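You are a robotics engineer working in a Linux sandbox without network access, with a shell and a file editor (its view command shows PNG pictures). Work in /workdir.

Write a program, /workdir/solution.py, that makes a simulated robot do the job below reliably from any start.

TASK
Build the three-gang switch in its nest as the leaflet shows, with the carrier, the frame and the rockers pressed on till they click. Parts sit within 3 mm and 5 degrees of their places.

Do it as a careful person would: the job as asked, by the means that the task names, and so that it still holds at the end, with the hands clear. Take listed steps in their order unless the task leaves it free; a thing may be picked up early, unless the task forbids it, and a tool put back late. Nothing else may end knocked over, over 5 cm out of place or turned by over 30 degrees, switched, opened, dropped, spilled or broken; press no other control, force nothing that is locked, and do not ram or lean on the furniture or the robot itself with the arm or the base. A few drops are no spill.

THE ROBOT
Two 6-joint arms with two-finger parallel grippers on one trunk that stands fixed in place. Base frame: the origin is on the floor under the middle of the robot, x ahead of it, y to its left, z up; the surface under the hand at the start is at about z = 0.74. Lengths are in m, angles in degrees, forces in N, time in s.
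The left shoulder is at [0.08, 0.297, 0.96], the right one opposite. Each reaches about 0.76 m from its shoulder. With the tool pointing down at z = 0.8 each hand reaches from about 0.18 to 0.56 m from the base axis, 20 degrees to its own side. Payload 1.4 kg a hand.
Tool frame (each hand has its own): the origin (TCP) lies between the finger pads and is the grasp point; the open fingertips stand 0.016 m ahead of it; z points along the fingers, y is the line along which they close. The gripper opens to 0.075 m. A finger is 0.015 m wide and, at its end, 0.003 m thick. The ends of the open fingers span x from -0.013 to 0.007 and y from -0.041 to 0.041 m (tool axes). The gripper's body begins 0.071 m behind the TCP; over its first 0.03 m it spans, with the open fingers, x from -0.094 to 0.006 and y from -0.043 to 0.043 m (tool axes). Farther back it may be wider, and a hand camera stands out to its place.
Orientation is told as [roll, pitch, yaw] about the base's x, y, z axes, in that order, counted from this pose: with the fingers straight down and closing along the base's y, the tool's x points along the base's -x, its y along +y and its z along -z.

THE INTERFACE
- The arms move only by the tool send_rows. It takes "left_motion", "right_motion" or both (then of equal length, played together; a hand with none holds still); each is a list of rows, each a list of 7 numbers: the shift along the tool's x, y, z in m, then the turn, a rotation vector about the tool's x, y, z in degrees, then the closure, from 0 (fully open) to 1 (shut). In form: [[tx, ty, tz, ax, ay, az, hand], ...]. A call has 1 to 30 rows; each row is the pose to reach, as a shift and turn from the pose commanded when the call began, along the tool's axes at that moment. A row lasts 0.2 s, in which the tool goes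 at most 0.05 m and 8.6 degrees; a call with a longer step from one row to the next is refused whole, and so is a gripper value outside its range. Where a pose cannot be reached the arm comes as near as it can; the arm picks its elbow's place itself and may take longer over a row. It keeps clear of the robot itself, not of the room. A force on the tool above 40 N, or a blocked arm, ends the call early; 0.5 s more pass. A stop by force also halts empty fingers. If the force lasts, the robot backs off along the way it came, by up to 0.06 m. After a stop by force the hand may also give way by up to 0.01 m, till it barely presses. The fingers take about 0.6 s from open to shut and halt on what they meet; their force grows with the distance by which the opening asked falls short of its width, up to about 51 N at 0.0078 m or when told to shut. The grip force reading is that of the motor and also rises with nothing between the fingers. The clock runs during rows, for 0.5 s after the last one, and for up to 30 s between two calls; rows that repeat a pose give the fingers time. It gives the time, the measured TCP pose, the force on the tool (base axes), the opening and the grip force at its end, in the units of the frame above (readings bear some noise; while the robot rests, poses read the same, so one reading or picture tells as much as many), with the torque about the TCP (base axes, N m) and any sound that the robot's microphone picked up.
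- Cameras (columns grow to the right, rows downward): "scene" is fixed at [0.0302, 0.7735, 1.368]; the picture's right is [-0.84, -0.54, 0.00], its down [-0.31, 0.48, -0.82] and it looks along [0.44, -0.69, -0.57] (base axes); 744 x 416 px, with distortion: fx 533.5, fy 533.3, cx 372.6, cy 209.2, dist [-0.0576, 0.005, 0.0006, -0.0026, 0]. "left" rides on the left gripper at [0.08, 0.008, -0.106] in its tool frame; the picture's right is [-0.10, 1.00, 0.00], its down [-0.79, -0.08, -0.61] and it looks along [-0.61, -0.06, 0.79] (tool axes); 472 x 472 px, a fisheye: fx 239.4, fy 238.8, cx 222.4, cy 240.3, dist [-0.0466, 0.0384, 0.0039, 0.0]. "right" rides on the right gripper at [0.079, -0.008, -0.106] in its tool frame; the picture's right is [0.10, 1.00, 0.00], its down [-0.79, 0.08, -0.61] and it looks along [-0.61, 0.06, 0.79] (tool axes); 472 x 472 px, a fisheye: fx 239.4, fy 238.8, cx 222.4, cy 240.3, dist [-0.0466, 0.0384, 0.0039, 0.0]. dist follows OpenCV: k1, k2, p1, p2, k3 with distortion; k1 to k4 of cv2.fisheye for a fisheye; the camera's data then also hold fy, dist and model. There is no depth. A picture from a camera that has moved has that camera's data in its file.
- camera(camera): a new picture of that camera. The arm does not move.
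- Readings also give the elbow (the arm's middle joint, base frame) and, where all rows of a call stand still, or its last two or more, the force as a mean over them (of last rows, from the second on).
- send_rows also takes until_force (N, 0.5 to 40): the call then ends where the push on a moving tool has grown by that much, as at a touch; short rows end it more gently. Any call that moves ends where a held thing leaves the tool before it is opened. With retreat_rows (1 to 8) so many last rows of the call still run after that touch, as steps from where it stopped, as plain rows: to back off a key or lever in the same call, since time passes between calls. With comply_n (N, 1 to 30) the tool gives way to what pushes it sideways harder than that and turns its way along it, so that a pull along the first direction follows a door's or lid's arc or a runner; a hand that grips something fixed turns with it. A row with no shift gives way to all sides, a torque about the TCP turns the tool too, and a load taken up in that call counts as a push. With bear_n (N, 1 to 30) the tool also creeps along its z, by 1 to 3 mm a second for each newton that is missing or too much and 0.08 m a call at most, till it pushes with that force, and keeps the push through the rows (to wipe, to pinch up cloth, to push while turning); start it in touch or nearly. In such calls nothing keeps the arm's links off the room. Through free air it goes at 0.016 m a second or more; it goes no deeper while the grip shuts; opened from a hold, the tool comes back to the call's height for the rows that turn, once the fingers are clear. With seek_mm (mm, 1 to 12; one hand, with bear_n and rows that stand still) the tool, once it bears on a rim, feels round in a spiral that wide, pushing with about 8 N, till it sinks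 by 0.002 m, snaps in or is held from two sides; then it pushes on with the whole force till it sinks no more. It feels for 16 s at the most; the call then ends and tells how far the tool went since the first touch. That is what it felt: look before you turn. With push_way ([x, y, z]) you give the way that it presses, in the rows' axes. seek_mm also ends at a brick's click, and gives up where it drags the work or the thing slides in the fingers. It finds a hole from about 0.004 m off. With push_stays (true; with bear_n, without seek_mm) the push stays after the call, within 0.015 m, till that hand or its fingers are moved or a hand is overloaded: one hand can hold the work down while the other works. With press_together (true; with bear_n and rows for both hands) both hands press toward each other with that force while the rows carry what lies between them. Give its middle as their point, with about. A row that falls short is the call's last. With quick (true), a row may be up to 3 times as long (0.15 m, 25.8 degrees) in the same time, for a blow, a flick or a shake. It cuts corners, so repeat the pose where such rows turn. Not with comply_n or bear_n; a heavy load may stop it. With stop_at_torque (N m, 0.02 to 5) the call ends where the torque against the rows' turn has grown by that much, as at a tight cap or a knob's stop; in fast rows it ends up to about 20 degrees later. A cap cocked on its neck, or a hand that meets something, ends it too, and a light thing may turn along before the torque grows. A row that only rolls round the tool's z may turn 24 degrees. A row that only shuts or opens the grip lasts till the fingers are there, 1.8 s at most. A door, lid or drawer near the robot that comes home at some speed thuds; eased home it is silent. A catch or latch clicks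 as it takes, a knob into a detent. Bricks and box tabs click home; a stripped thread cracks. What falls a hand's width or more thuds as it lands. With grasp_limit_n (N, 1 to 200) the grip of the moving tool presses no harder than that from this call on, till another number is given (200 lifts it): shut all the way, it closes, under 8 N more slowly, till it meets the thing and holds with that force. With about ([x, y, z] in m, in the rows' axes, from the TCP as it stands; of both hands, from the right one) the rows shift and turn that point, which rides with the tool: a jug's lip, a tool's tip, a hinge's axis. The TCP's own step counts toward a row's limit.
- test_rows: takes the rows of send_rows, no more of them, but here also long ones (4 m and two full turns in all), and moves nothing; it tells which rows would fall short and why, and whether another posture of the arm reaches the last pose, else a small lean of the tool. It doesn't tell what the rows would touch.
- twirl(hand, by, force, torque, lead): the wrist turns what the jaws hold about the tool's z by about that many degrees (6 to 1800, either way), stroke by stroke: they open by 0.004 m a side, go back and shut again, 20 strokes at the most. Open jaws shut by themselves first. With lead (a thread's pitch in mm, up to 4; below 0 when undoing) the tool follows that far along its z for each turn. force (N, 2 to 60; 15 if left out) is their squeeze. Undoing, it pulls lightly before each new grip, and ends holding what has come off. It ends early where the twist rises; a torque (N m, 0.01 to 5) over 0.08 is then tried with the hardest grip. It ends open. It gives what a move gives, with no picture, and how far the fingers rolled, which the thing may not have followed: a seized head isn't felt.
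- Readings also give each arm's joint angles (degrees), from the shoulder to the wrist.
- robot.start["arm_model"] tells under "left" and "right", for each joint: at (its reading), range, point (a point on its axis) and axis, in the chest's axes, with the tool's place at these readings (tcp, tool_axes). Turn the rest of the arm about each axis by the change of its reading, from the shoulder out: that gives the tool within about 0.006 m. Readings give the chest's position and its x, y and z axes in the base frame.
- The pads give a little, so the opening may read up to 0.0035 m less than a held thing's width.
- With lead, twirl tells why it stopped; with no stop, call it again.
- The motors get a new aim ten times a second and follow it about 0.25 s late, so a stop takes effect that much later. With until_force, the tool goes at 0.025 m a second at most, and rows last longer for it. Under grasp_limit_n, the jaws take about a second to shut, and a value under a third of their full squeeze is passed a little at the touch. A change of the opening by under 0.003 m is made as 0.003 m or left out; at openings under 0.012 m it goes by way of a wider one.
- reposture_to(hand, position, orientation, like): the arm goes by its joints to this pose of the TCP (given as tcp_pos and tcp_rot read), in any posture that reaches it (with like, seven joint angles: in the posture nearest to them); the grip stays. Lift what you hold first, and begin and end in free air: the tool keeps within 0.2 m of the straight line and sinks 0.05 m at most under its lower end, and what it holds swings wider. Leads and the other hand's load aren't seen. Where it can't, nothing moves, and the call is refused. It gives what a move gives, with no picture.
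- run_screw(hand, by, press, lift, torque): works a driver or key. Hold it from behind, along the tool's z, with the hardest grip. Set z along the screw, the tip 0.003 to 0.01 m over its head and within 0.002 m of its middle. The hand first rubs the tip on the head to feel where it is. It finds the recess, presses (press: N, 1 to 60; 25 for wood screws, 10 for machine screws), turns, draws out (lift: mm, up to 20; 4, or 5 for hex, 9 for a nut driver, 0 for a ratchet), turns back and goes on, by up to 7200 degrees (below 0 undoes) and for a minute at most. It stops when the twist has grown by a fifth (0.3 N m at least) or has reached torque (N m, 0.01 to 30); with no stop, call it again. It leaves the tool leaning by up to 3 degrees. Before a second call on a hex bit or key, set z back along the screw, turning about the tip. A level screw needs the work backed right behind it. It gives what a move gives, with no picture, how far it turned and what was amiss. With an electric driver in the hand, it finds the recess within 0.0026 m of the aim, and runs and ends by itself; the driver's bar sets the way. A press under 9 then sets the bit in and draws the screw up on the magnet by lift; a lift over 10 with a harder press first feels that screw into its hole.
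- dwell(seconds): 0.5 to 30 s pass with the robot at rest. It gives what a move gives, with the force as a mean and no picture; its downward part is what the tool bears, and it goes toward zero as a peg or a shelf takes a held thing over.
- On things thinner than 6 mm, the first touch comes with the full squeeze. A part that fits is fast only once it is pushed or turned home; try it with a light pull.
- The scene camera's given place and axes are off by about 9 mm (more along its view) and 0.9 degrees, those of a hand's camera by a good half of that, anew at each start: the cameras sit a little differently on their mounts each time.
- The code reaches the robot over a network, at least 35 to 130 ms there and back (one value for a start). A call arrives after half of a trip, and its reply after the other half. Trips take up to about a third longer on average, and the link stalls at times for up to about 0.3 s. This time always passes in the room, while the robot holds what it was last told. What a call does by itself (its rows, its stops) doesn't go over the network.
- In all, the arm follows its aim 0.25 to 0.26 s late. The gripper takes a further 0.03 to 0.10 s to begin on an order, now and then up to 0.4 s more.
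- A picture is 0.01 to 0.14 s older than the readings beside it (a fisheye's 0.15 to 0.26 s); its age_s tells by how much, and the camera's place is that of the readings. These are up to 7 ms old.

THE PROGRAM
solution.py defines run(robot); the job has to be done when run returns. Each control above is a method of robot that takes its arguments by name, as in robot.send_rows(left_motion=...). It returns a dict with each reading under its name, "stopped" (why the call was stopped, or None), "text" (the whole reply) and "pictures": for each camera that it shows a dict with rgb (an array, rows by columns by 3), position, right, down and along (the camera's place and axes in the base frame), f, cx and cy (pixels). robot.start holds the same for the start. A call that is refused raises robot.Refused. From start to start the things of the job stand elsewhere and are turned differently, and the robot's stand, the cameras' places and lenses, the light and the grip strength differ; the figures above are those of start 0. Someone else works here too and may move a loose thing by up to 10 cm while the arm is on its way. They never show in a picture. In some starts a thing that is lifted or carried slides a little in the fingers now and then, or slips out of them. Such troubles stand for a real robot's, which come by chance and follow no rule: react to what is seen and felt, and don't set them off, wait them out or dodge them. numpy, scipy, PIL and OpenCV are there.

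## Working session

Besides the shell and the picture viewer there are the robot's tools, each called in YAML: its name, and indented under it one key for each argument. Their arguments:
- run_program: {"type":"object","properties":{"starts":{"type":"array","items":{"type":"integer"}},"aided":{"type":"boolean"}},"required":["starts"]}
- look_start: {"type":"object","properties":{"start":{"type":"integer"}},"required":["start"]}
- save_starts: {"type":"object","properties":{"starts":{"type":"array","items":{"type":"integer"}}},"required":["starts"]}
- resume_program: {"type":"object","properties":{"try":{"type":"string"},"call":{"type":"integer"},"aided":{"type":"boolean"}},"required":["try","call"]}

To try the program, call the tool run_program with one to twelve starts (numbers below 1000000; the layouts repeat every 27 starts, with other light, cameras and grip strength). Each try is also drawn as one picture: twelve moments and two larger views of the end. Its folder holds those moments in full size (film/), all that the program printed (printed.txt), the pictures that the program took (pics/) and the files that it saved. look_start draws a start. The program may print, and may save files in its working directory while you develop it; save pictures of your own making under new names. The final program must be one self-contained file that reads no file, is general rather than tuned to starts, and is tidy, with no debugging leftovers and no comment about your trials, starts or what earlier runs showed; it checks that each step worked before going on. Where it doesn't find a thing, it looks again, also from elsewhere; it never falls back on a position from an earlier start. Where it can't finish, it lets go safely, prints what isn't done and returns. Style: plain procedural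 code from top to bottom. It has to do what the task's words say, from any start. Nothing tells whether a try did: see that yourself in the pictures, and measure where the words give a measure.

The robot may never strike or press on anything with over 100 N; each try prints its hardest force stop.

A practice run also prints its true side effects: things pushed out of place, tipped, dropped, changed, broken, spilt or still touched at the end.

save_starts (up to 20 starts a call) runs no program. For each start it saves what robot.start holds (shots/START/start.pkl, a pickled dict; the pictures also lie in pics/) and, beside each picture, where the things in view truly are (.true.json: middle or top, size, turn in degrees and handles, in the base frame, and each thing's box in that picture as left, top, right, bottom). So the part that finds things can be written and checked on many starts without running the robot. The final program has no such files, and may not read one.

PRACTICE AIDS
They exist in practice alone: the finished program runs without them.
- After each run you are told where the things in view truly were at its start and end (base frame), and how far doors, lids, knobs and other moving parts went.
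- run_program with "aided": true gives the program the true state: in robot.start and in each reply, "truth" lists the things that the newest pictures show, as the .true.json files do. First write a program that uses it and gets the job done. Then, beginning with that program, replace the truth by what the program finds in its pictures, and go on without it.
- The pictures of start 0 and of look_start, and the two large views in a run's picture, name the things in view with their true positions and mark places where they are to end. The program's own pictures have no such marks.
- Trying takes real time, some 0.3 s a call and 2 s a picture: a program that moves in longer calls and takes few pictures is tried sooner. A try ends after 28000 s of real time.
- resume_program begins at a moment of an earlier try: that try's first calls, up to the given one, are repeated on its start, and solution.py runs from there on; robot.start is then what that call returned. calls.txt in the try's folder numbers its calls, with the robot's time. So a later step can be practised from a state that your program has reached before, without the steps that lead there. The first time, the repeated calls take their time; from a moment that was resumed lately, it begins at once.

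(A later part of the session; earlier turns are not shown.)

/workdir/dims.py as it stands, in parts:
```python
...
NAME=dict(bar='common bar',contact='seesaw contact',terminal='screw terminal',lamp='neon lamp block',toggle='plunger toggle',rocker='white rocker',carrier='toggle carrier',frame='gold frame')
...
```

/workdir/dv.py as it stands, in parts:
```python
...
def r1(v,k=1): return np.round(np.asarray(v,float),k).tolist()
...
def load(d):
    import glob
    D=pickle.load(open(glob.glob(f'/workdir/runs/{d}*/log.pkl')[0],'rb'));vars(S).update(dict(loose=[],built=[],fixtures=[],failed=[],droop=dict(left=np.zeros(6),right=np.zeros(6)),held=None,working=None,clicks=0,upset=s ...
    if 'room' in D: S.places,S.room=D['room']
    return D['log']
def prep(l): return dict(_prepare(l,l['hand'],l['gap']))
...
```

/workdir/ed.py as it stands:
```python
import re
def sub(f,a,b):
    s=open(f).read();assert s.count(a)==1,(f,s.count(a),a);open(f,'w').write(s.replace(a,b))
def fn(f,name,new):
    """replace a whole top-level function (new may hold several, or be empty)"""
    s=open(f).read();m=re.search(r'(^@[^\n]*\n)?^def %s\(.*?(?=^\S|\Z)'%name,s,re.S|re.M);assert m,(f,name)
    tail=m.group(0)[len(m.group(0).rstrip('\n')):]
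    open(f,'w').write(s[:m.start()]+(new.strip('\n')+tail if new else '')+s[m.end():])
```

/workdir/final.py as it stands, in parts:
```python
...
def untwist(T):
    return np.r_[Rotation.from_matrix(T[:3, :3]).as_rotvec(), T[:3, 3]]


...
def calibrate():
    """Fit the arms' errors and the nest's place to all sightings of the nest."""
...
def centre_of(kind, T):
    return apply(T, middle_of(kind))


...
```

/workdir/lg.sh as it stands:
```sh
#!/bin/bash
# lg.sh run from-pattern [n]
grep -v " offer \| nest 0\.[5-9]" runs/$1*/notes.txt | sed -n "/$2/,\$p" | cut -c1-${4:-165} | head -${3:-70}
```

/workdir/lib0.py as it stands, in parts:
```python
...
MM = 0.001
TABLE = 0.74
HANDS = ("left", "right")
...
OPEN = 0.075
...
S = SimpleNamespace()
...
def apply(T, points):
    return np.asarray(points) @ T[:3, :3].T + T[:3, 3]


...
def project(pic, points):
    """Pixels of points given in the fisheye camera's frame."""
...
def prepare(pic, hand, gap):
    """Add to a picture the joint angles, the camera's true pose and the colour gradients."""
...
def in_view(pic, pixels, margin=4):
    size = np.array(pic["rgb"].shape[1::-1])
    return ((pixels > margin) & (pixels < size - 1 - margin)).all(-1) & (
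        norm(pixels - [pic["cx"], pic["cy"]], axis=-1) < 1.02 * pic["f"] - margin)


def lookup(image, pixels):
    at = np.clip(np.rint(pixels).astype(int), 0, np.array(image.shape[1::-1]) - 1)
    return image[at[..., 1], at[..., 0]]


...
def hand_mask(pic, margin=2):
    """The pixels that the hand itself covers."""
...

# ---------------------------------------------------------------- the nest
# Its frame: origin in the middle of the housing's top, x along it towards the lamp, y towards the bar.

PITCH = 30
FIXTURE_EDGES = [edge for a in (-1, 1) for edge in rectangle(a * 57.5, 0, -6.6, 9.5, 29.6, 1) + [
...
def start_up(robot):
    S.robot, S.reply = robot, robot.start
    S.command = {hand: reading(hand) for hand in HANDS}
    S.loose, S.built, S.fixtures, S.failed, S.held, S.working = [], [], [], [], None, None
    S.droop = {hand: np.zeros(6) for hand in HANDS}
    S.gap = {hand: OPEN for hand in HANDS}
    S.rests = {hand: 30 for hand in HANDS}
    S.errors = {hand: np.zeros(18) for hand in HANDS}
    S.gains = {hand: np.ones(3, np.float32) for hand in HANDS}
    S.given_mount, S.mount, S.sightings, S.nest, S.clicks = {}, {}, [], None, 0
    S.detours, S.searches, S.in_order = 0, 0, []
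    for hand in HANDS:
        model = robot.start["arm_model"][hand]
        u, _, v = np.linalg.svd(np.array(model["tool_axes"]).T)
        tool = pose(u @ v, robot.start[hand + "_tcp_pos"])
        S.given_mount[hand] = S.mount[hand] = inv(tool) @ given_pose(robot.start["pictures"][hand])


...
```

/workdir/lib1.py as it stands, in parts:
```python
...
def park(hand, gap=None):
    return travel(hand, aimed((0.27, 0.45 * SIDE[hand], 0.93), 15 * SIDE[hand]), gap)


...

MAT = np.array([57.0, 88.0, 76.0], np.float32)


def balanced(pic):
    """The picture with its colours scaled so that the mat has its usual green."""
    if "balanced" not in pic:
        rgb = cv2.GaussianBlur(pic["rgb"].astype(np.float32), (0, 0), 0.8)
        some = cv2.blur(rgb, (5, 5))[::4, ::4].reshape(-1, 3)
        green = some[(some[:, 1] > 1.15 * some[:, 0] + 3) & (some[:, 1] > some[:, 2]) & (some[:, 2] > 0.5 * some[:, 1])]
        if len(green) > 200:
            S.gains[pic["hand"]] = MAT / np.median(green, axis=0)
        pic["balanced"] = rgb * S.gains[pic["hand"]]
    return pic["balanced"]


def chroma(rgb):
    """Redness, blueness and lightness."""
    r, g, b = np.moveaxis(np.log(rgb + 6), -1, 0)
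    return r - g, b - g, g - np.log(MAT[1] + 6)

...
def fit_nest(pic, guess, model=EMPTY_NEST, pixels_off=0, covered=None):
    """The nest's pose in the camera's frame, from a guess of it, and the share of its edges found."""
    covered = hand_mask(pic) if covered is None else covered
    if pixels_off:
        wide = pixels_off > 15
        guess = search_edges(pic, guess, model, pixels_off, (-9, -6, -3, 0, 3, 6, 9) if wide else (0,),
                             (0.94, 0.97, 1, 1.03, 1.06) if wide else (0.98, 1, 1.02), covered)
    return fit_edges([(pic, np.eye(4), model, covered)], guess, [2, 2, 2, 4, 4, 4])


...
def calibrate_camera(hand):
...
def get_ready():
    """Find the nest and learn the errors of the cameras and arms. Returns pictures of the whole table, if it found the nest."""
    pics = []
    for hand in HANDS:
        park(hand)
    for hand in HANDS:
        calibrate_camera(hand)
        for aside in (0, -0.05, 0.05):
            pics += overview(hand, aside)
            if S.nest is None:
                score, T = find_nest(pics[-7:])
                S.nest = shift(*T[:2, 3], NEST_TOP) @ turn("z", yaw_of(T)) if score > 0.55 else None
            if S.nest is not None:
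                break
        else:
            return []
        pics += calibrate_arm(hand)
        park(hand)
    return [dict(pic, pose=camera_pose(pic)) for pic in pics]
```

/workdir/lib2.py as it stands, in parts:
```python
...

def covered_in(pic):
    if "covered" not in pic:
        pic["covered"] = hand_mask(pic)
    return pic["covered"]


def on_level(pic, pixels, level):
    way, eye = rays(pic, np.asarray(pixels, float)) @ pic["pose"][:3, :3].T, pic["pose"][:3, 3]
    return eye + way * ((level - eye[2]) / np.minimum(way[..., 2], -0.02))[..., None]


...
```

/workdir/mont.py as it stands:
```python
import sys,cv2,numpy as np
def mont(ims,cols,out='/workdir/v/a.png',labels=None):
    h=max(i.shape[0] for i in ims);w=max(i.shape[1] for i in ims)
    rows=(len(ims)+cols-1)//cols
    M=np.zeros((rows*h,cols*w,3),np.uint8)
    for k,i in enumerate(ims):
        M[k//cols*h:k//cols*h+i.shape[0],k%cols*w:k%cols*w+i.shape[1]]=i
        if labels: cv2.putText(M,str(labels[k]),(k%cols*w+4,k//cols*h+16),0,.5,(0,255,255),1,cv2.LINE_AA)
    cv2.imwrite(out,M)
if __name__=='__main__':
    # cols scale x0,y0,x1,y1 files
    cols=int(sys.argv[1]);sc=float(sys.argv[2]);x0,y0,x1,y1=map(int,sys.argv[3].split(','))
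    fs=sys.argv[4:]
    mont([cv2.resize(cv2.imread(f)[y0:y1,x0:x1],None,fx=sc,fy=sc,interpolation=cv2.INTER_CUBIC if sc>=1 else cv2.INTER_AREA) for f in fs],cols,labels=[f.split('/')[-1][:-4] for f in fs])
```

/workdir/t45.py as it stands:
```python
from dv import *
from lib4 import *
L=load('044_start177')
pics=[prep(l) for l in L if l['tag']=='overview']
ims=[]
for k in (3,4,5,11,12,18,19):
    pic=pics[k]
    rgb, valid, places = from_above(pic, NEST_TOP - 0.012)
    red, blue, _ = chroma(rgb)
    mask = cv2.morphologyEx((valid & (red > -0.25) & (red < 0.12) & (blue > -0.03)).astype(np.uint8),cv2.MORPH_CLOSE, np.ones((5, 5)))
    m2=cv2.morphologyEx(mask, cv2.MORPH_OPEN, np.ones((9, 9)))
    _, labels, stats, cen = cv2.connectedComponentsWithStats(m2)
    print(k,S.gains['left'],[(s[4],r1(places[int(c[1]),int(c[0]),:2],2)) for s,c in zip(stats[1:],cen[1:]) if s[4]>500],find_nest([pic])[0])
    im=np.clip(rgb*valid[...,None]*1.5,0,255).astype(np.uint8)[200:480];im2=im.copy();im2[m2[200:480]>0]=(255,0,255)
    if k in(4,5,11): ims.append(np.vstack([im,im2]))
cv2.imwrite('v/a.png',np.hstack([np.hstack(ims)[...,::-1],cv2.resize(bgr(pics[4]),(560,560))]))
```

View /workdir/v/a.png

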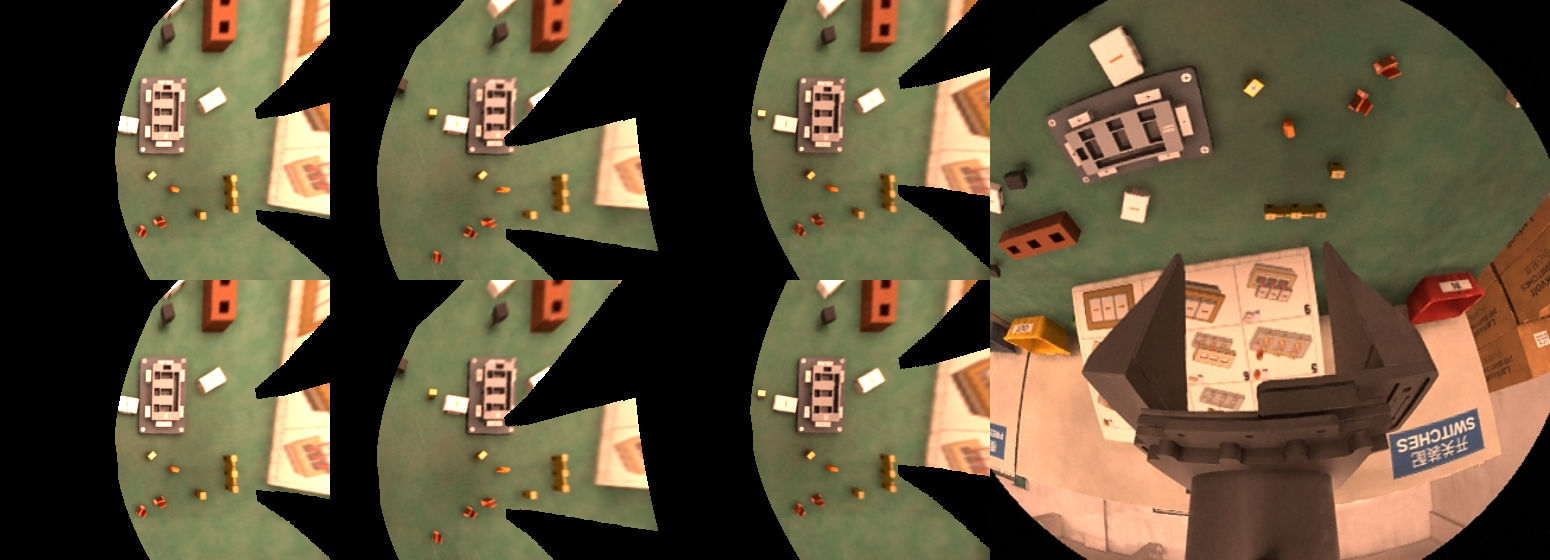

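save_starts:
  starts: [3001,3002,3003,3004,3005,3006,3007,3008,3009,3010,3011,3012,3013,3014,3015,3016,3017,3018,3019,3020]

```text
shots/3001: start.pkl, pics/000_scene.true.json, pics/000_right.true.json, pics/000_left.true.json
shots/3002: start.pkl, pics/000_scene.true.json, pics/000_right.true.json, pics/000_left.true.json
shots/3003: start.pkl, pics/000_scene.true.json, pics/000_right.true.json, pics/000_left.true.json
shots/3004: start.pkl, pics/000_scene.true.json, pics/000_right.true.json, pics/000_left.true.json
shots/3005: start.pkl, pics/000_scene.true.json, pics/000_right.true.json, pics/000_left.true.json
shots/3006: start.pkl, pics/000_scene.true.json, pics/000_right.true.json, pics/000_left.true.json
shots/3007: start.pkl, pics/000_scene.true.json, pics/000_right.true.json, pics/000_left.true.json
shots/3008: start.pkl, pics/000_scene.true.json, pics/000_right.true.json, pics/000_left.true.json
shots/3009: start.pkl, pics/000_scene.true.json, pics/000_right.true.json, pics/000_left.true.json
shots/3010: start.pkl, pics/000_scene.true.json, pics/000_right.true.json, pics/000_left.true.json
shots/3011: start.pkl, pics/000_scene.true.json, pics/000_right.true.json, pics/000_left.true.json
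shots/3012: start.pkl, pics/000_scene.true.json, pics/000_right.true.json, pics/000_left.true.json
shots/3013: start.pkl, pics/000_scene.true.json, pics/000_right.true.json, pics/000_left.true.json
shots/3014: start.pkl, pics/000_scene.true.json, pics/000_right.true.json, pics/000_left.true.json
shots/3015: start.pkl, pics/000_scene.true.json, pics/000_right.true.json, pics/000_left.true.json
shots/3016: start.pkl, pics/000_scene.true.json, pics/000_right.true.json, pics/000_left.true.json
shots/3017: start.pkl, pics/000_scene.true.json, pics/000_right.true.json, pics/000_left.true.json
shots/3018: start.pkl, pics/000_scene.true.json, pics/000_right.true.json, pics/000_left.true.json
shots/3019: start.pkl, pics/000_scene.true.json, pics/000_right.true.json, pics/000_left.true.json
shots/3020: start.pkl, pics/000_scene.true.json, pics/000_right.true.json, pics/000_left.true.json
```

save_starts:
  starts: [3021,3022,3023,3024,3025,3026,3027,3028,3029,3030,3031,3032,3033,3034,3035,3036,3037,3038,3039,3040]

```text
shots/3021: start.pkl, pics/000_scene.true.json, pics/000_right.true.json, pics/000_left.true.json
shots/3022: start.pkl, pics/000_scene.true.json, pics/000_right.true.json, pics/000_left.true.json
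shots/3023: start.pkl, pics/000_scene.true.json, pics/000_right.true.json, pics/000_left.true.json
shots/3024: start.pkl, pics/000_scene.true.json, pics/000_right.true.json, pics/000_left.true.json
shots/3025: start.pkl, pics/000_scene.true.json, pics/000_right.true.json, pics/000_left.true.json
shots/3026: start.pkl, pics/000_scene.true.json, pics/000_right.true.json, pics/000_left.true.json
shots/3027: start.pkl, pics/000_scene.true.json, pics/000_right.true.json, pics/000_left.true.json
shots/3028: start.pkl, pics/000_scene.true.json, pics/000_right.true.json, pics/000_left.true.json
shots/3029: start.pkl, pics/000_scene.true.json, pics/000_right.true.json, pics/000_left.true.json
shots/3030: start.pkl, pics/000_scene.true.json, pics/000_right.true.json, pics/000_left.true.json
shots/3031: start.pkl, pics/000_scene.true.json, pics/000_right.true.json, pics/000_left.true.json
shots/3032: start.pkl, pics/000_scene.true.json, pics/000_right.true.json, pics/000_left.true.json
shots/3033: start.pkl, pics/000_scene.true.json, pics/000_right.true.json, pics/000_left.true.json
shots/3034: start.pkl, pics/000_scene.true.json, pics/000_right.true.json, pics/000_left.true.json
shots/3035: start.pkl, pics/000_scene.true.json, pics/000_right.true.json, pics/000_left.true.json
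shots/3036: start.pkl, pics/000_scene.true.json, pics/000_right.true.json, pics/000_left.true.json
shots/3037: start.pkl, pics/000_scene.true.json, pics/000_right.true.json, pics/000_left.true.json
shots/3038: start.pkl, pics/000_scene.true.json, pics/000_right.true.json, pics/000_left.true.json
shots/3039: start.pkl, pics/000_scene.true.json, pics/000_right.true.json, pics/000_left.true.json
shots/3040: start.pkl, pics/000_scene.true.json, pics/000_right.true.json, pics/000_left.true.json
```

```bash
cd /workdir; python - <<'E'
from ed import *
fn('lib1.py','balanced','''
def balanced(pic):
    """The picture with its colours scaled so that the mat, which covers most of the table, has its usual green."""
    if "balanced" not in pic:
        rgb = cv2.GaussianBlur(pic["rgb"].astype(np.float32), (0, 0), 0.8)
        smooth, pixels = cv2.blur(rgb, (5, 5)), project(pic, apply(inv(pic["pose"]), WORK_AREA))
        table = lookup(smooth, pixels[in_view(pic, pixels) & ~lookup(covered_in(pic), pixels)])
        if len(table) > 150:
            S.gains[pic["hand"]] = MAT / np.maximum(np.median(table, axis=0), 1)
        some = smooth[::4, ::4].reshape(-1, 3) * S.gains[pic["hand"]]
        green = some[(some[:, 1] > 1.15 * some[:, 0] + 3) & (some[:, 1] > some[:, 2]) & (some[:, 2] > 0.5 * some[:, 1])]
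        if len(green) > 200:
            S.gains[pic["hand"]] = S.gains[pic["hand"]] * MAT / np.median(green, axis=0)
        pic["balanced"] = rgb * S.gains[pic["hand"]]
    return pic["balanced"]
''')
sub('lib1.py',"""MAT = np.array([57.0, 88.0, 76.0], np.float32)
""","""MAT = np.array([57.0, 88.0, 76.0], np.float32)
WORK_AREA = np.array(list(itertools.product(np.arange(0.26, 0.7, 0.012), np.arange(-0.54, 0.54, 0.012), [TABLE])))
""")
sub('lib2.py','''def covered_in(pic):
    if "covered" not in pic:
        pic["covered"] = hand_mask(pic)
    return pic["covered"]


''','')
sub('lib0.py','''

# ---------------------------------------------------------------- the nest
''','''

def covered_in(pic):
    if "covered" not in pic:
        pic["covered"] = hand_mask(pic)
    return pic["covered"]


# ---------------------------------------------------------------- the nest
''')
sub('lib1.py',"covered = hand_mask(pic) if covered is None else covered","covered = covered_in(pic) if covered is None else covered")
E
cat > t46.py <<'E'
from dv import *
from lib4 import *
import glob,os
rows=[];ims=[]
for d in sorted(glob.glob('shots/*'),key=lambda d:int(d[6:])):
    st=pickle.load(open(d+'/start.pkl','rb'));start_up(SimpleNamespace(start=st))
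    for h in HANDS:
        p=prepare(st['pictures'][h],h,.075);balanced(p);m=MAT/S.gains[h]
        lap=cv2.Laplacian(p['rgb'].astype(np.float32).mean(2),-1)[150:300,150:300]
        rows.append((int(d[6:]),h[0],m[1],np.log(m[0]/m[1]/(57/88)),np.log(m[2]/m[1]/(76/88)),(p['rgb'].max(2)>=254).mean(),np.median(np.abs(lap))/m[1]*100))
A=np.array([r[2:] for r in rows]);print(len(A));print(np.percentile(A,[0,2,10,50,90,98,100],axis=0).round(2))
for k,n in enumerate(('light','red','blue','clip','noise')):
    o=np.argsort(A[:,k]);print(n,[(rows[i][0],rows[i][1],round(float(A[i,k]),2)) for i in np.r_[o[:3],o[-4:]]])
L=load('044_start177');p=prep(L[7]);balanced(p);m=MAT/S.gains['left'];print(m,np.log(m/m[1]/(MAT/88)))
E
python t46.py; python t45.py
```

```text
150
[[ 5.6380e+01 -8.0000e-02 -1.3000e-01  0.0000e+00  1.6200e+00]
 [ 5.9110e+01 -4.0000e-02 -1.2000e-01  0.0000e+00  1.7800e+00]
 [ 6.3850e+01 -1.0000e-02 -9.0000e-02  0.0000e+00  2.1700e+00]
 [ 7.6150e+01  5.0000e-02 -3.0000e-02  0.0000e+00  3.4600e+00]
 [ 9.6840e+01  1.0000e-01  2.0000e-02  0.0000e+00  5.8000e+00]
 [ 1.0509e+02  1.2000e-01  4.0000e-02  1.0000e-02  6.9200e+00]
 [ 1.1026e+02  1.5000e-01  5.0000e-02  6.0000e-02  8.8700e+00]]
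light [(2000, 'l', 56.38), (29, 'r', 57.9), (3036, 'l', 58.86), (3016, 'l', 105.08), (16, 'r', 105.42), (3009, 'l', 107.65), (28, 'r', 110.26)]
red [(54, 'r', -0.08), (3033, 'r', -0.08), (3012, 'r', -0.05), (1000, 'r', 0.12), (0, 'r', 0.12), (3007, 'l', 0.13), (22, 'l', 0.15)]
blue [(3036, 'r', -0.13), (3034, 'r', -0.12), (18, 'l', -0.12), (3018, 'r', 0.04), (54, 'r', 0.05), (3012, 'r', 0.05), (3004, 'r', 0.05)]
clip [(1, 'r', 0.0), (1, 'l', 0.0), (2, 'r', 0.0), (55, 'l', 0.01), (28, 'r', 0.01), (17, 'r', 0.02), (3009, 'l', 0.06)]
noise [(0, 'l', 1.62), (3008, 'r', 1.65), (3011, 'l', 1.7), (3028, 'r', 6.92), (10, 'r', 7.03), (5, 'r', 7.18), (2000, 'l', 8.87)]
[86.87805  87.55255  59.218548] [ 0.4265518   0.         -0.24440096]
3 [0.6747586 1.0210495 1.309122 ] [(np.int32(4093), [0.8, -0.02])] 0.2209707048458903
4 [0.65609205 1.0051106  1.2833817 ] [(np.int32(3650), [0.52, -0.03]), (np.int32(3313), [0.79, 0.06])] 0.9125642178880932
5 [0.7350467 1.1325003 1.4539183] [(np.int32(3779), [0.51, -0.03]), (np.int32(1442), [0.78, 0.03]), (np.int32(929), [0.78, 0.13])] 0.8641496899278615
11 [0.76560706 1.1675159  1.5146104 ] [(np.int32(696), [0.81, -0.27]), (np.int32(3469), [0.79, 0.01]), (np.int32(3876), [0.51, -0.03])] 0.8758532121662629
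12 [0.66536975 1.0208409  1.3001895 ] [(np.int32(2799), [0.51, -0.03]), (np.int32(557), [0.77, 0.13])] 0.8469718330658856
18 [0.7535579 1.1544257 1.485643 ] [(np.int32(3997), [0.52, -0.03]), (np.int32(2850), [0.79, 0.07])] 0.8920302484831075
19 [0.7346801 1.1332728 1.450129 ] [(np.int32(3557), [0.52, -0.03]), (np.int32(906), [0.76, 0.11])] 0.26867100016763074
```

```bash
cd /workdir; cat > t47.py <<'E'
from dv import *
from lib4 import *
import glob
for d in sorted(glob.glob('runs/04[034]*/log.pkl')):
    L=load(d.split('/')[1]);A=[]
    for l in L[::5]:
        p=dict(l);p.pop('balanced',None);balanced(p);m=MAT/S.gains[p['hand']];A.append((m[1],np.log(m[0]/m[1]/(57/88)),np.log(m[2]/m[1]/(76/88))))
    A=np.array(A);print(d[5:17],'first',r1(A[0],2),'min',r1(A.min(0),2),'max',r1(A.max(0),2))
E
python t47.py; ls runs/044_start177/pics | head -5
```

```text
040_start108 first [106.8, 0.1, 0.0] min [92.62, -0.1, -0.01] max [120.6, 0.1, 0.08]
040_start109 first [62.74, 0.04, -0.08] min [51.17, 0.01, -0.12] max [73.38, 0.08, -0.07]
040_start110 first [83.07, 0.1, -0.07] min [64.79, 0.05, -0.1] max [89.16, 0.1, -0.07]
040_start111 first [76.95, 0.04, -0.05] min [69.34, 0.0, -0.06] max [102.03, 0.08, -0.01]
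040_start112 first [76.68, 0.04, -0.07] min [61.65, -0.02, -0.09] max [93.4, 0.07, -0.05]
040_start113 first [76.33, 0.02, -0.03] min [53.41, -0.04, -0.05] max [156.56, 0.44, 0.05]
040_start114 first [90.02, 0.09, -0.03] min [80.81, 0.01, -0.05] max [114.48, 0.11, -0.02]
040_start115 first [72.46, 0.06, -0.04] min [69.54, 0.05, -0.05] max [87.76, 0.08, -0.04]
040_start116 first [82.59, 0.02, 0.01] min [69.39, -0.01, 0.0] max [103.22, 0.05, 0.02]
043_start146 first [73.69, 0.02, 0.05] min [64.7, -0.01, 0.03] max [95.76, 0.41, 0.19]
043_start147 first [84.53, 0.07, -0.08] min [55.8, 0.02, -0.11] max [84.53, 0.12, -0.08]
043_start152 first [67.95, 0.12, -0.16] min [52.19, 0.02, -0.18] max [79.62, 0.18, -0.09]
043_start154 first [86.42, 0.07, 0.02] min [53.38, 0.0, -0.01] max [91.27, 0.11, 0.03]
043_start155 first [71.07, 0.11, -0.06] min [56.28, 0.04, -0.08] max [95.37, 0.12, -0.04]
043_start157 first [77.78, 0.09, -0.05] min [67.92, 0.01, -0.07] max [91.54, 0.14, -0.03]
044_start173 first [88.69, 0.01, 0.01] min [57.64, -0.04, 0.0] max [98.43, 0.24, 0.05]
044_start175 first [71.22, 0.03, -0.01] min [67.03, 0.0, -0.08] max [96.64, 0.14, -0.01]
044_start176 first [96.49, 0.06, -0.05] min [68.38, 0.02, -0.06] max [114.99, 0.18, -0.01]
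044_start177 first [75.98, 0.43, -0.25] min [75.98, 0.42, -0.25] max [86.2, 0.43, -0.24]
044_start178 first [66.6, 0.03, 0.01] min [62.89, -0.02, -0.05] max [83.19, 0.12, 0.02]
044_start180 first [78.87, 0.11, -0.07] min [55.54, 0.05, -0.1] max [92.57, 0.12, -0.07]
044_start183 first [76.05, 0.05, -0.06] min [60.86, 0.02, -0.09] max [84.63, 0.07, -0.06]
044_start185 first [76.17, 0.05, 0.02] min [61.01, 0.0, -0.04] max [84.35, 0.1, 0.02]
000_left.json
000_left.png
000_right.json
000_right.png
000_scene.json
```

```bash
cd /workdir; python - <<'E'
from ed import *
fn('lib1.py','balanced','''
def note_cast(pic):
    """Learn a camera's colour cast from a picture of the table, most of which the mat covers."""
    pixels = project(pic, apply(inv(pic["pose"]), WORK_AREA))
    table = lookup(cv2.blur(pic["rgb"], (5, 5)), pixels[in_view(pic, pixels) & ~lookup(covered_in(pic), pixels)])
    S.gains[pic["hand"]] = MAT / np.float32(np.maximum(np.median(table, axis=0), 1))


def balanced(pic):
    """The picture with its colours scaled so that the mat has its usual green."""
    if "balanced" not in pic:
        rgb = cv2.GaussianBlur(pic["rgb"].astype(np.float32), (0, 0), 0.8) * S.gains[pic["hand"]]
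        some = cv2.blur(rgb, (5, 5))[::4, ::4].reshape(-1, 3)
        green = some[(some[:, 1] > 1.15 * some[:, 0] + 3) & (some[:, 1] > some[:, 2]) & (some[:, 2] > 0.5 * some[:, 1])]
        pic["balanced"] = rgb * MAT / np.median(green, axis=0) if len(green) > 200 else rgb
    return pic["balanced"]
''')
sub('lib1.py',"""    for hand in HANDS:
        park(hand)
    for hand in HANDS:
        calibrate_camera(hand)""","""    for hand in HANDS:
        note_cast(prepare(S.robot.start["pictures"][hand], hand, OPEN))
        park(hand)
    for hand in HANDS:
        calibrate_camera(hand)""")
sub('lib0.py',"""    S.gains = {hand: np.ones(3, np.float32) for hand in HANDS}
    S.given_mount, S.mount, S.sightings, S.nest, S.clicks = {}, {}, [], None, 0
""","""    S.gains, S.given_mount, S.mount, S.sightings, S.nest, S.clicks = {}, {}, {}, [], None, 0
""")
E
./lg.sh 044_start178 "done toggle0" 22 150; ./lg.sh 044_start183 "dragged" 32 150; ./lg.sh 044_start180 "done contact2" 22 130; cat sh.py
```

```text
== done toggle0 call 356 t 834
359/122 close toggle 0.69 [0.647, 0.221] up 1.0 [0.003, -0.001, -0.0]
359/122 PLAN toggle 2 3.9 l sk0 way 180 tilt 27 tip [0.0, 0.0, 21.5] 
361/123 pre 0.64 [-23.7 -2.9 0.3|0.0 -0.0 -3.4]
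363/124 pre 0.76 [4.7 1.1 -1.1|0.1 0.1 1.8]
363/124 skew None
367/126 rests [0.37, 0.48, 0.37, 0.38, 0.34, 0.46]
367/126 close toggle 0.48 [0.668, 0.212] up 0.4 [-0.018, 0.002, -0.003]
367/126 PLAN toggle 2 NONE
402/142 SURVEY []
407/144 rests [0.4, 0.21, 0.17, 0.07, 0.09, 0.05]
407/144 close toggle 0.40 [0.661, 0.213] up 1.0 [0.013, 0.003, 0.004]
407/144 PLAN toggle 2 NONE
442/160 SURVEY []
447/162 rests [0.41, 0.19, 0.17, 0.07, 0.11, 0.03]
447/162 close toggle 0.41 [0.661, 0.215] up 1.0 [0.014, 0.001, 0.004]
447/162 PLAN toggle 2 NONE
482/178 SURVEY []
487/180 rests [0.68, 0.52, 0.25, 0.36, 0.25, 0.2]
487/180 close toggle 0.68 [0.661, 0.215] up 1.0 [0.002, 0.003, 0.004]
487/180 PLAN toggle 2 5.8 l sk0 way 180 tilt 33 tip [-4.7, 0.0, 23.0] 
489/181 pre 0.81 [8.6 4.0 -2.3|-0.1 0.0 1.1]
364/121 dragged [-64.2, 9.1, 3.3] [2.0, -1.0, -1.0]
369/123 rests [0.96, 0.67]
369/123 close carrier 0.92 [0.606, 0.235] up 1.0 [0.014, 0.01, 0.0]
369/123 PLAN carrier 0 5.1 l sk0 way 0 tilt 36 tip [0.0, 0.0, 12.0] 
372/124 pre 0.93 [0.7 -1.3 -0.5|0.0 -0.3 0.0]
377/124 off [0.6, -0.1, -0.0] jump [-0.2, 0.2, -0.1] w -1.0
378/125 shut 0.90 [-0.5 -0.0 -0.5|-0.1 -0.1 -0.1]
== held carrier0 call 379 t 949
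382/126 held 0.87 [-0.1 0.0 0.0|0.1 0.0 0.0]
386/127 miss [-0.9 1.4 1.7|0.5 0.9 0.4]
386/127 held 0.87 [0.3 0.0 0.1|0.0 -1.1 0.0]
386/127 miss [-0.6 1.4 1.8|0.6 -0.1 0.4]
388/128 miss [0.3 0.1 0.9|0.5 0.8 -0.0]
388/128 held 0.87 [0.0 0.0 0.0|0.0 -0.0 0.0]
388/128 miss [0.4 0.1 0.9|0.5 0.8 -0.0]
392/129 nest 0.28
396/131 after [0.35, 0.43, 0.41, 0.49, 0.52, 0.48, 0.24] warm 0.02 [1.2 0.2 6.1|-0.7 0.0 -0.6]
396/131 RESULT carrier 0 inf 0
399/132 nest 0.20
401/133 nest 0.19
401/133 FOUND carrier [1.09, 1.09, 1.09, 0.87] [-2.2, -1.0, 7.1] up 1.00
401/133 PLAN carrier 0 4.4 r sk0 way 180 tilt 18 tip [0.0, 0.0, 10.5] -> [0.34, 0.0] -135 up 1.0
405/133 off [-0.1, -0.3, 1.0] jump [0.3, 0.4, 1.5] w -1.0
406/134 shut 0.86 [1.9 0.1 0.2|0.2 -0.2 0.1]
410/135 held 0.88 [-0.0 0.2 -0.0|0.5 0.1 -0.1]
411/135 laid [-1.6 0.2 1.5|-0.4 0.3 0.3]
418/137 rests [0.98, 0.72]
418/137 close carrier 0.94 [0.341, 0.001] up 1.0 [-0.002, 0.0, 0.001]
418/137 PLAN carrier 0 2.0 r sk0 way 0 tilt 15 tip [0.0, 0.0, 10.5] 
420/138 pre 0.94 [1.2 -0.5 0.2|0.1 0.0 -0.2]
424/138 off [0.0, 0.2, 1.1] jump [-0.2, -0.6, 0.0] w -1.0
425/139 shut 0.88 [-0.2 0.0 -0.2|-0.1 -0.0 0.2]
== done contact2 call 164 t 355
166/62 close contact 0.86 [0.442, 0.266] up 1.0 [-0.001, 0.001, -0.0]
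166/62 PLAN contact 1 2.6 l sk0 way -90 tilt 21 tip [-0.0, -2.8, 12.0] 
168/63 pre 0.80 [-1.5 2.4 -0.6|-0.1 -0.0 0.2]
172/63 off [-0.2, 0.4, 0.0] jump [0.0, -0.0, 0.1] w -1.4
173/64 shut 0.74 [0.6 0.1 -0.0|0.0 0.0 -0.0]
== held contact1 call 174 t 382
177/65 held 0.76 0.69 0.72 [-1.0 -0.0 1.6|0.0 0.2 -0.0] 
180/66 miss [-4.8 -9.5 19.8|-2.8 1.0 -0.1]
183/67 held 0.76 0.79 0.80 [-1.0 0.0 1.5|-0.0 -0.2 -0.0] 
186/68 miss [-6.2 -10.5 19.3|-3.0 2.0 -0.4]
189/69 held 0.76 0.67 0.69 [-0.2 0.1 0.0|0.0 -0.3 -0.0] 
192/70 miss [-4.7 -8.5 19.1|-2.2 1.0 -0.3]
195/71 held 0.76 0.67 0.68 [-0.1 0.0 -0.0|-0.0 0.2 -0.0] 
198/72 miss [-5.4 -9.0 19.4|-2.5 0.8 -0.1]
201/73 held 0.76 0.69 0.76 [-1.1 0.1 1.3|-0.0 0.5 0.0] 
202/73 laid [0.5 -0.2 0.2|-0.1 0.1 -0.0]
209/75 rests [0.89, 0.61, 0.55, 0.57]
209/75 close contact 0.85 [0.5, 0.16] up 1.0 [0.003, -0.001, 0.0]
209/75 PLAN contact 1 4.1 l sk0 way -90 tilt 21 tip [-0.0, -2.8, 12.0] 
211/76 pre 0.85 [0.8 0.5 -0.3|-0.0 -0.0 -0.1]
216/76 off [-0.2, 0.6, -0.5] jump [1.0, -0.5, 0.6] w -1.4
from dv import *
from lib4 import *
from mont import mont
def draw(im,l,m,T,box,sc,col):
    T=inv(l['pose'])@T;eye=inv(T)[:3,3]
    pts=outline(m,eye)[0][~hidden(m.points,eye,m.boxes)]
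    for u,v in project(l,apply(T,pts)): cv2.circle(im,(int(((u-box[0]+.5)*sc-.5)*8),int(((v-box[2]+.5)*sc-.5)*8)),5,col,-1,cv2.LINE_AA,3)
def zoom(l,box,sc,over=True):
    x0,x1,y0,y1=box
    im=cv2.resize(bgr(l)[y0:y1,x0:x1],None,fx=sc,fy=sc,interpolation=cv2.INTER_CUBIC if sc>1 else cv2.INTER_AREA);im=(255*(im/255.)**.75).astype(np.uint8)
    if over and 'nest' in l: S.built=l['built'];draw(im,l,nest_model(),l['nest'],box,sc,(255,255,0))
    if over and 'part' in l: draw(im,l,MODELS[l['part'][0]],l['part'][1],box,sc,(255,0,255))
    return im
if __name__=='__main__':
    # run idx [box] [cols] [overlay] [width]
    a=sys.argv[1:]+[None]*4;L=load(a[0]);idx=eval(a[1]);box=eval(a[2]) if a[2] and a[2]!='-' else (120,330,120,320);cols=int(a[3] or 4)
    mont([zoom(L[k],box,int(a[5] or 1600)/cols/(box[1]-box[0]),a[4]!='0') for k in idx],cols,labels=[f"{k} {L[k]['tag']}" for k in idx])
```

```bash
cd /workdir; python sh.py 044_start178 "[122,123,124,125,143,144]" "(60,410,60,360)" 3 1 1500; cp v/a.png v/b.png; python sh.py 044_start183 "[128,129,130,131,132,133]" "(90,390,70,330)" 3 1 1500; cp v/a.png v/c.png;  python sh.py 044_start180 "[65,66,68]" "(120,340,130,330)" 3 1 1500; python - <<'E'
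import sys;sys.path.insert(0,'/workdir')
from dv import *
L=load('044_start178')
for i in (100,122,123,124,125,143,180): print(i,[(t['centre'],t['yaw'],t['tilt']) for t in L[i]['truth'] if 'plunger' in t['name']])
L=load('044_start183')
for i in (128,129,130,131): print(i,[(t['centre'],t['yaw'],t['tilt']) for t in L[i]['truth'] if 'carrier' in t['name']])
E
```

```text
100 [([0.349, 0.122, 0.753], 29.0, 0), ([0.657, 0.203, 0.753], 150.0, 0), ([0.736, -0.243, 0.753], -90.0, 0)]
122 [([0.349, 0.122, 0.753], 29.0, 0), ([0.657, 0.203, 0.753], 150.0, 0), ([0.517, 0.109, 0.773], -90.0, 0)]
123 [([0.349, 0.122, 0.753], 29.0, 0), ([0.657, 0.203, 0.753], 150.0, 0), ([0.517, 0.109, 0.773], -90.0, 0)]
124 [([0.349, 0.122, 0.753], 29.0, 0), ([0.657, 0.203, 0.753], 150.0, 0), ([0.517, 0.109, 0.773], -90.0, 0)]
125 [([0.349, 0.122, 0.753], 29.0, 0), ([0.657, 0.203, 0.753], 150.0, 0), ([0.517, 0.109, 0.773], -90.0, 0)]
143 [([0.349, 0.122, 0.753], 29.0, 0), ([0.657, 0.203, 0.753], 150.0, 0), ([0.517, 0.109, 0.773], -90.0, 0)]
180 [([0.349, 0.122, 0.753], 29.0, 0), ([0.657, 0.203, 0.753], 150.0, 0), ([0.517, 0.109, 0.773], -90.0, 0)]
128 [([0.518, -0.069, 0.77], 90.0, 0)]
129 [([0.518, -0.07, 0.77], 90.0, 0)]
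130 [([0.518, -0.07, 0.77], 90.0, 0)]
131 [([0.518, -0.07, 0.77], 90.0, 0)]
```

View /workdir/v/b.png

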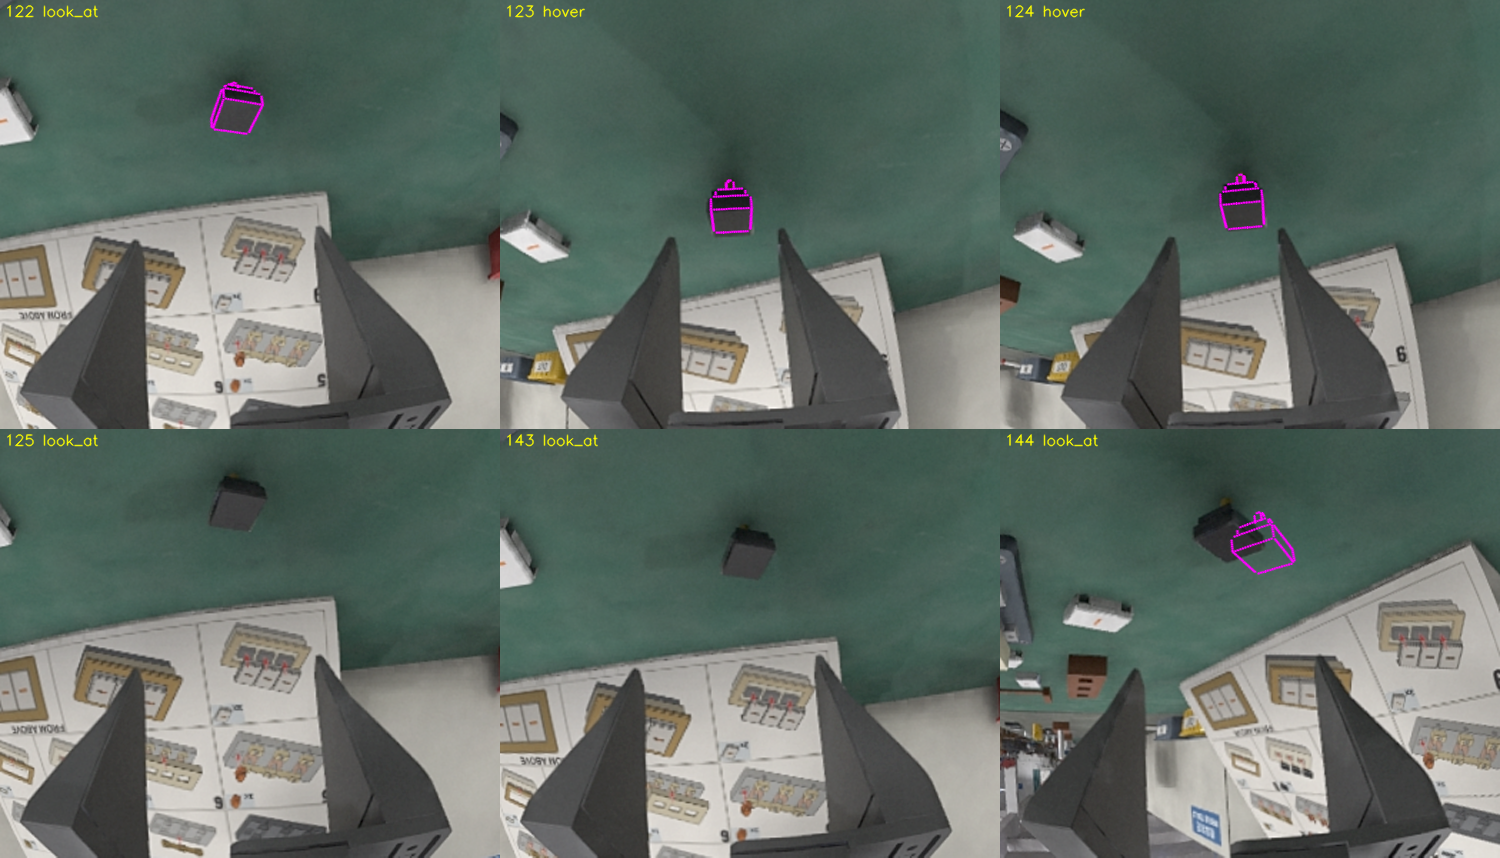

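View /workdir/v/c.png

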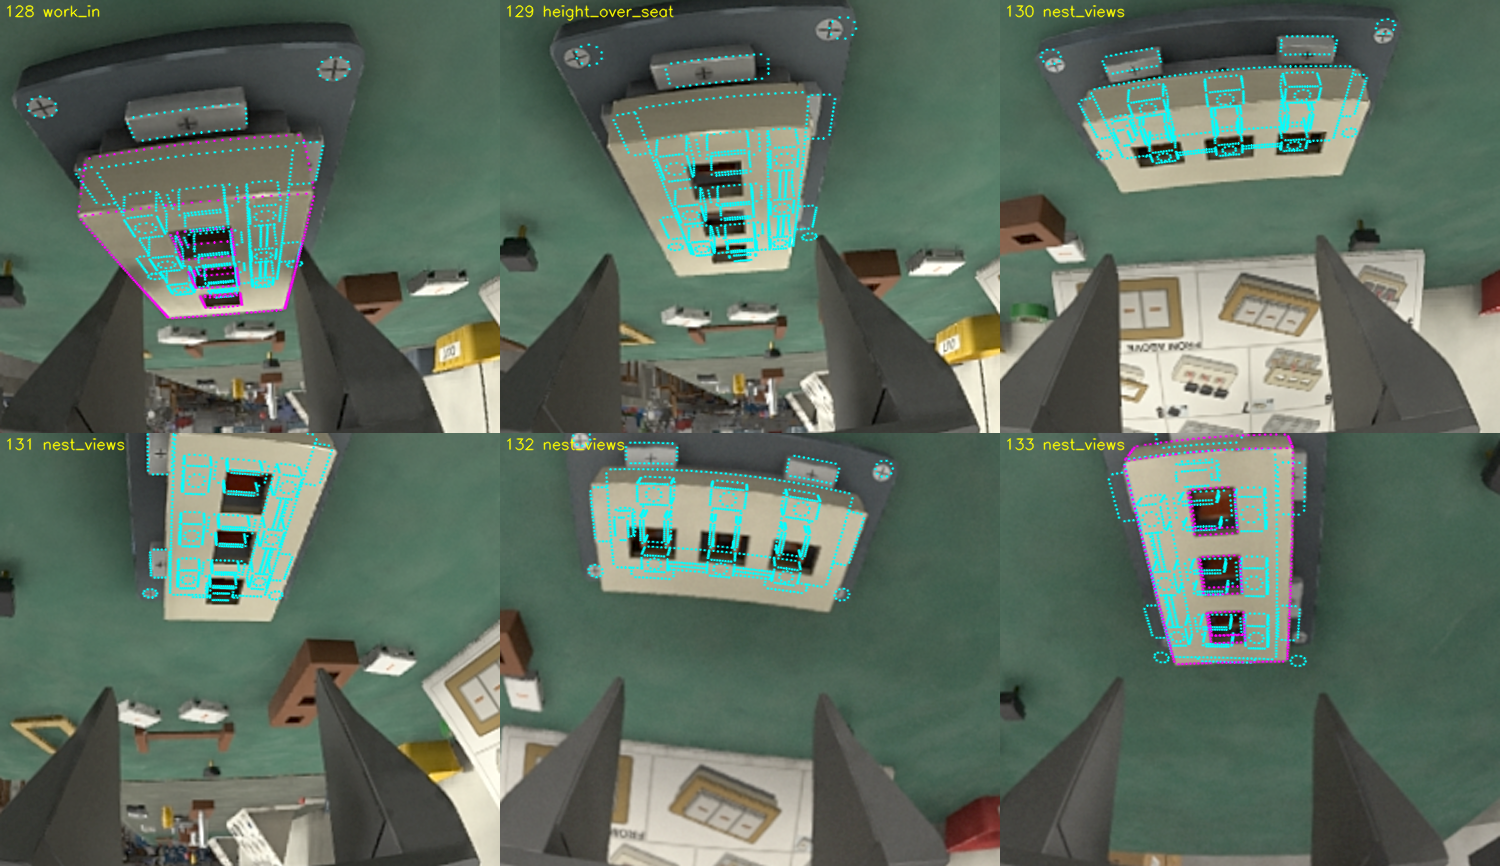

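View /workdir/v/a.png

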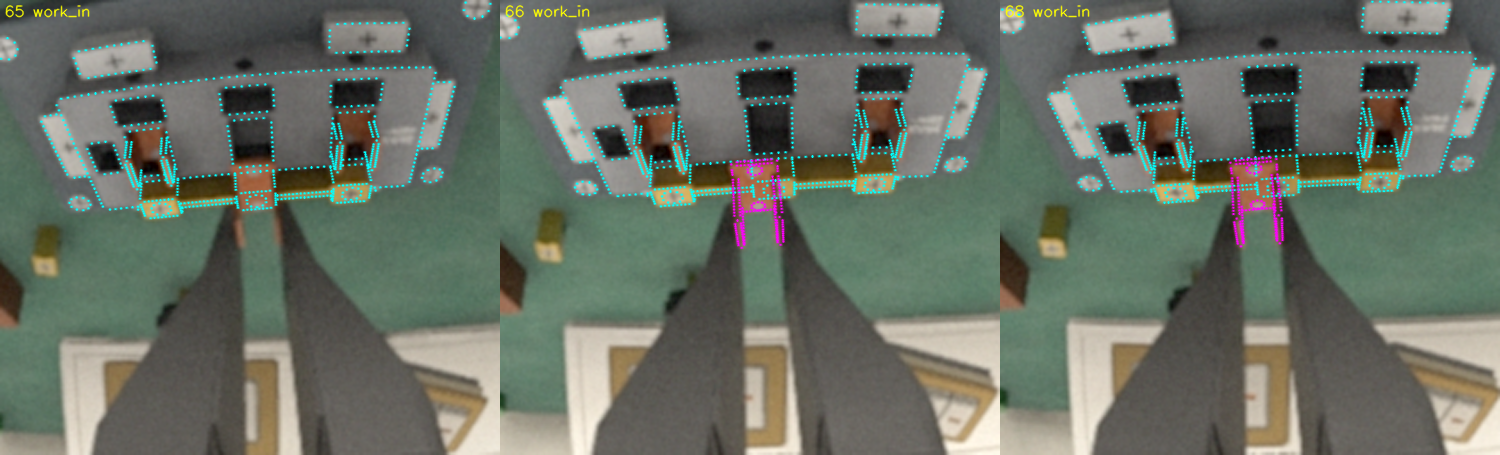

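```bash
cd /workdir; cat > t48.py <<'E'
from dv import *
from lib4 import *
from dims import NAME
import glob
for d in sorted(glob.glob('runs/04[34]*/log.pkl')):
    L=load(d.split('/')[1])
    if S.nest is None: continue
    E={h:[] for h in HANDS};N={h:[] for h in HANDS}
    for l in L:
        if l['tag'] in('look_at','hover') and 'part' in l and l['truth'] and len(l['notes'])<3:
            k,T=l['part'];c=centre_of(k,T);tr=[np.array(t['centre']) for t in l['truth'] if t['name']==NAME[k]]
            if tr:
                e=c-min(tr,key=lambda t:norm(t-c))
                if norm(e)<.04: E[l['hand']].append(e[:2])
        if 'nest' in l: N[l['hand']].append(untwist(inv(S.nest)@l['nest'])[3:])
    e0={h:S.errors[h].copy() for h in HANDS};m=calibrate()[36:].reshape(-1,6)
    print(d[9:17],'res %.1f'%np.sqrt((m**2).mean()),len(m),*['| %s mean %s sd %s nest sd %s e %s'%(h[0],r1(np.mean(E[h],0)/MM,0),r1(np.std(E[h],0)/MM,0),r1(np.std(N[h],0)/MM),r1(np.degrees(e0[h][:6]),0)) for h in HANDS if len(E[h])>2])
E
python t48.py | sed 's/\.0\([],]\)/\1/g; s/, / /g'
```

```text
start146 res 0.7 16 | l mean [-3 -5] sd [3 4] nest sd [0.7 0.6 0.7] e [1 -0 0 1 0 -2] | r mean [-8 -9] sd [5 3] nest sd nan e [-1 1 -1 3 -0 -2]
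start147 res 0.7 16 | l mean [5 -15] sd [2 2] nest sd [0.8 0.8 0.9] e [1 0 -0 -2 -1 -0] | r mean [-3 -14] sd [9 6] nest sd [1.2 0.9 1] e [-2 0 1 2 1 4]
start152 res 0.7 16 | l mean [-9 3] sd [2 2] nest sd [1 1 1.2] e [-0 0 0 2 1 0] | r mean [-4 2] sd [1 2] nest sd [0.9 0.8 0.9] e [-1 0 0 1 -2 1]
start154 res 0.7 16 | l mean [-0 -4] sd [1 2] nest sd [0.8 0.7 0.7] e [1 -0 0 -1 0 -1] | r mean [-6 -6] sd [4 2] nest sd [1 1.3 0.7] e [-2 1 -0 3 -2 1]
start155 res 0.7 16 | l mean [-1 2] sd [2 2] nest sd [0.8 0.9 1] e [-1 -0 0 0 -0 -2] | r mean [1 2] sd [2 2] nest sd [1.2 1.4 1.5] e [1 -0 0 -1 2 1]
start157 res 0.7 16 | l mean [2 5] sd [1 1] nest sd [0.8 0.6 0.7] e [0 -0 0 -1 1 -5] | r mean [2 4] sd [1 1] nest sd [0.6 0.8 0.8] e [-0 0 0 -1 -2 -1]
start173 res 0.7 16 | l mean [-5 -3] sd [2 2] nest sd [1.1 0.8 0.8] e [1 -0 0 1 1 -2] | r mean [-10 -6] sd [2 2] nest sd [1.1 1.1 1.4] e [-1 1 -1 3 -0 -1]
start175 res 0.7 15 | l mean [18 -17] sd [10 6] nest sd [2 2.7 2.4] e [3 -0 -1 -4 2 -3] | r mean [5 -18] sd [3 3] nest sd [0.7 1.4 1.2] e [-1 -0 1 -1 3 -1]
start176 res 0.8 16 | l mean [-10 5] sd [6 4] nest sd [1.1 1.2 1.3] e [-2 1 -0 4 -3 -0] | r mean [-2 4] sd [2 1] nest sd [0.6 0.8 0.7] e [2 -0 1 -1 3 1]
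start178 res 0.9 16 | l mean [-8 11] sd [7 5] nest sd [1.2 0.7 1.2] e [-1 1 -0 4 1 -0] | r mean [-2 10] sd [2 4] nest sd [0.6 0.6 0.6] e [1 -0 0 -1 -1 0]
start180 res 0.8 16 | l mean [0 -8] sd [2 2] nest sd [0.7 0.7 0.8] e [1 0 -0 -1 -1 -2] | r mean [-5 -12] sd [4 4] nest sd [0.8 1.2 1.3] e [-1 1 0 2 0 -3]
start183 res 0.8 16 | l mean [-0 -12] sd [3 3] nest sd [0.5 1.7 1.9] e [2 -1 1 -2 -0 -3] | r mean [-8 -11] sd [4 5] nest sd [1.3 1.1 1.9] e [-1 0 -0 3 1 -5]
start185 res 0.8 16 | l mean [-3 4] sd [2 2] nest sd [1.1 0.8 1.2] e [-1 0 0 1 -0 0] | r mean [-1 2] sd [1 1] nest sd [0.8 1.3 0.9] e [0 -0 1 -1 1 3]
numpy/_core/_methods.py:222: RuntimeWarning: Degrees of freedom <= 0 for slice
  ret = _var(a, axis=axis, dtype=dtype, out=out, ddof=ddof,
numpy/_core/_methods.py:180: RuntimeWarning: invalid value encountered in divide
  arrmean = um.true_divide(arrmean, div, out=arrmean,
numpy/_core/_methods.py:214: RuntimeWarning: invalid value encountered in scalar divide
  ret = ret.dtype.type(ret / rcount)
```

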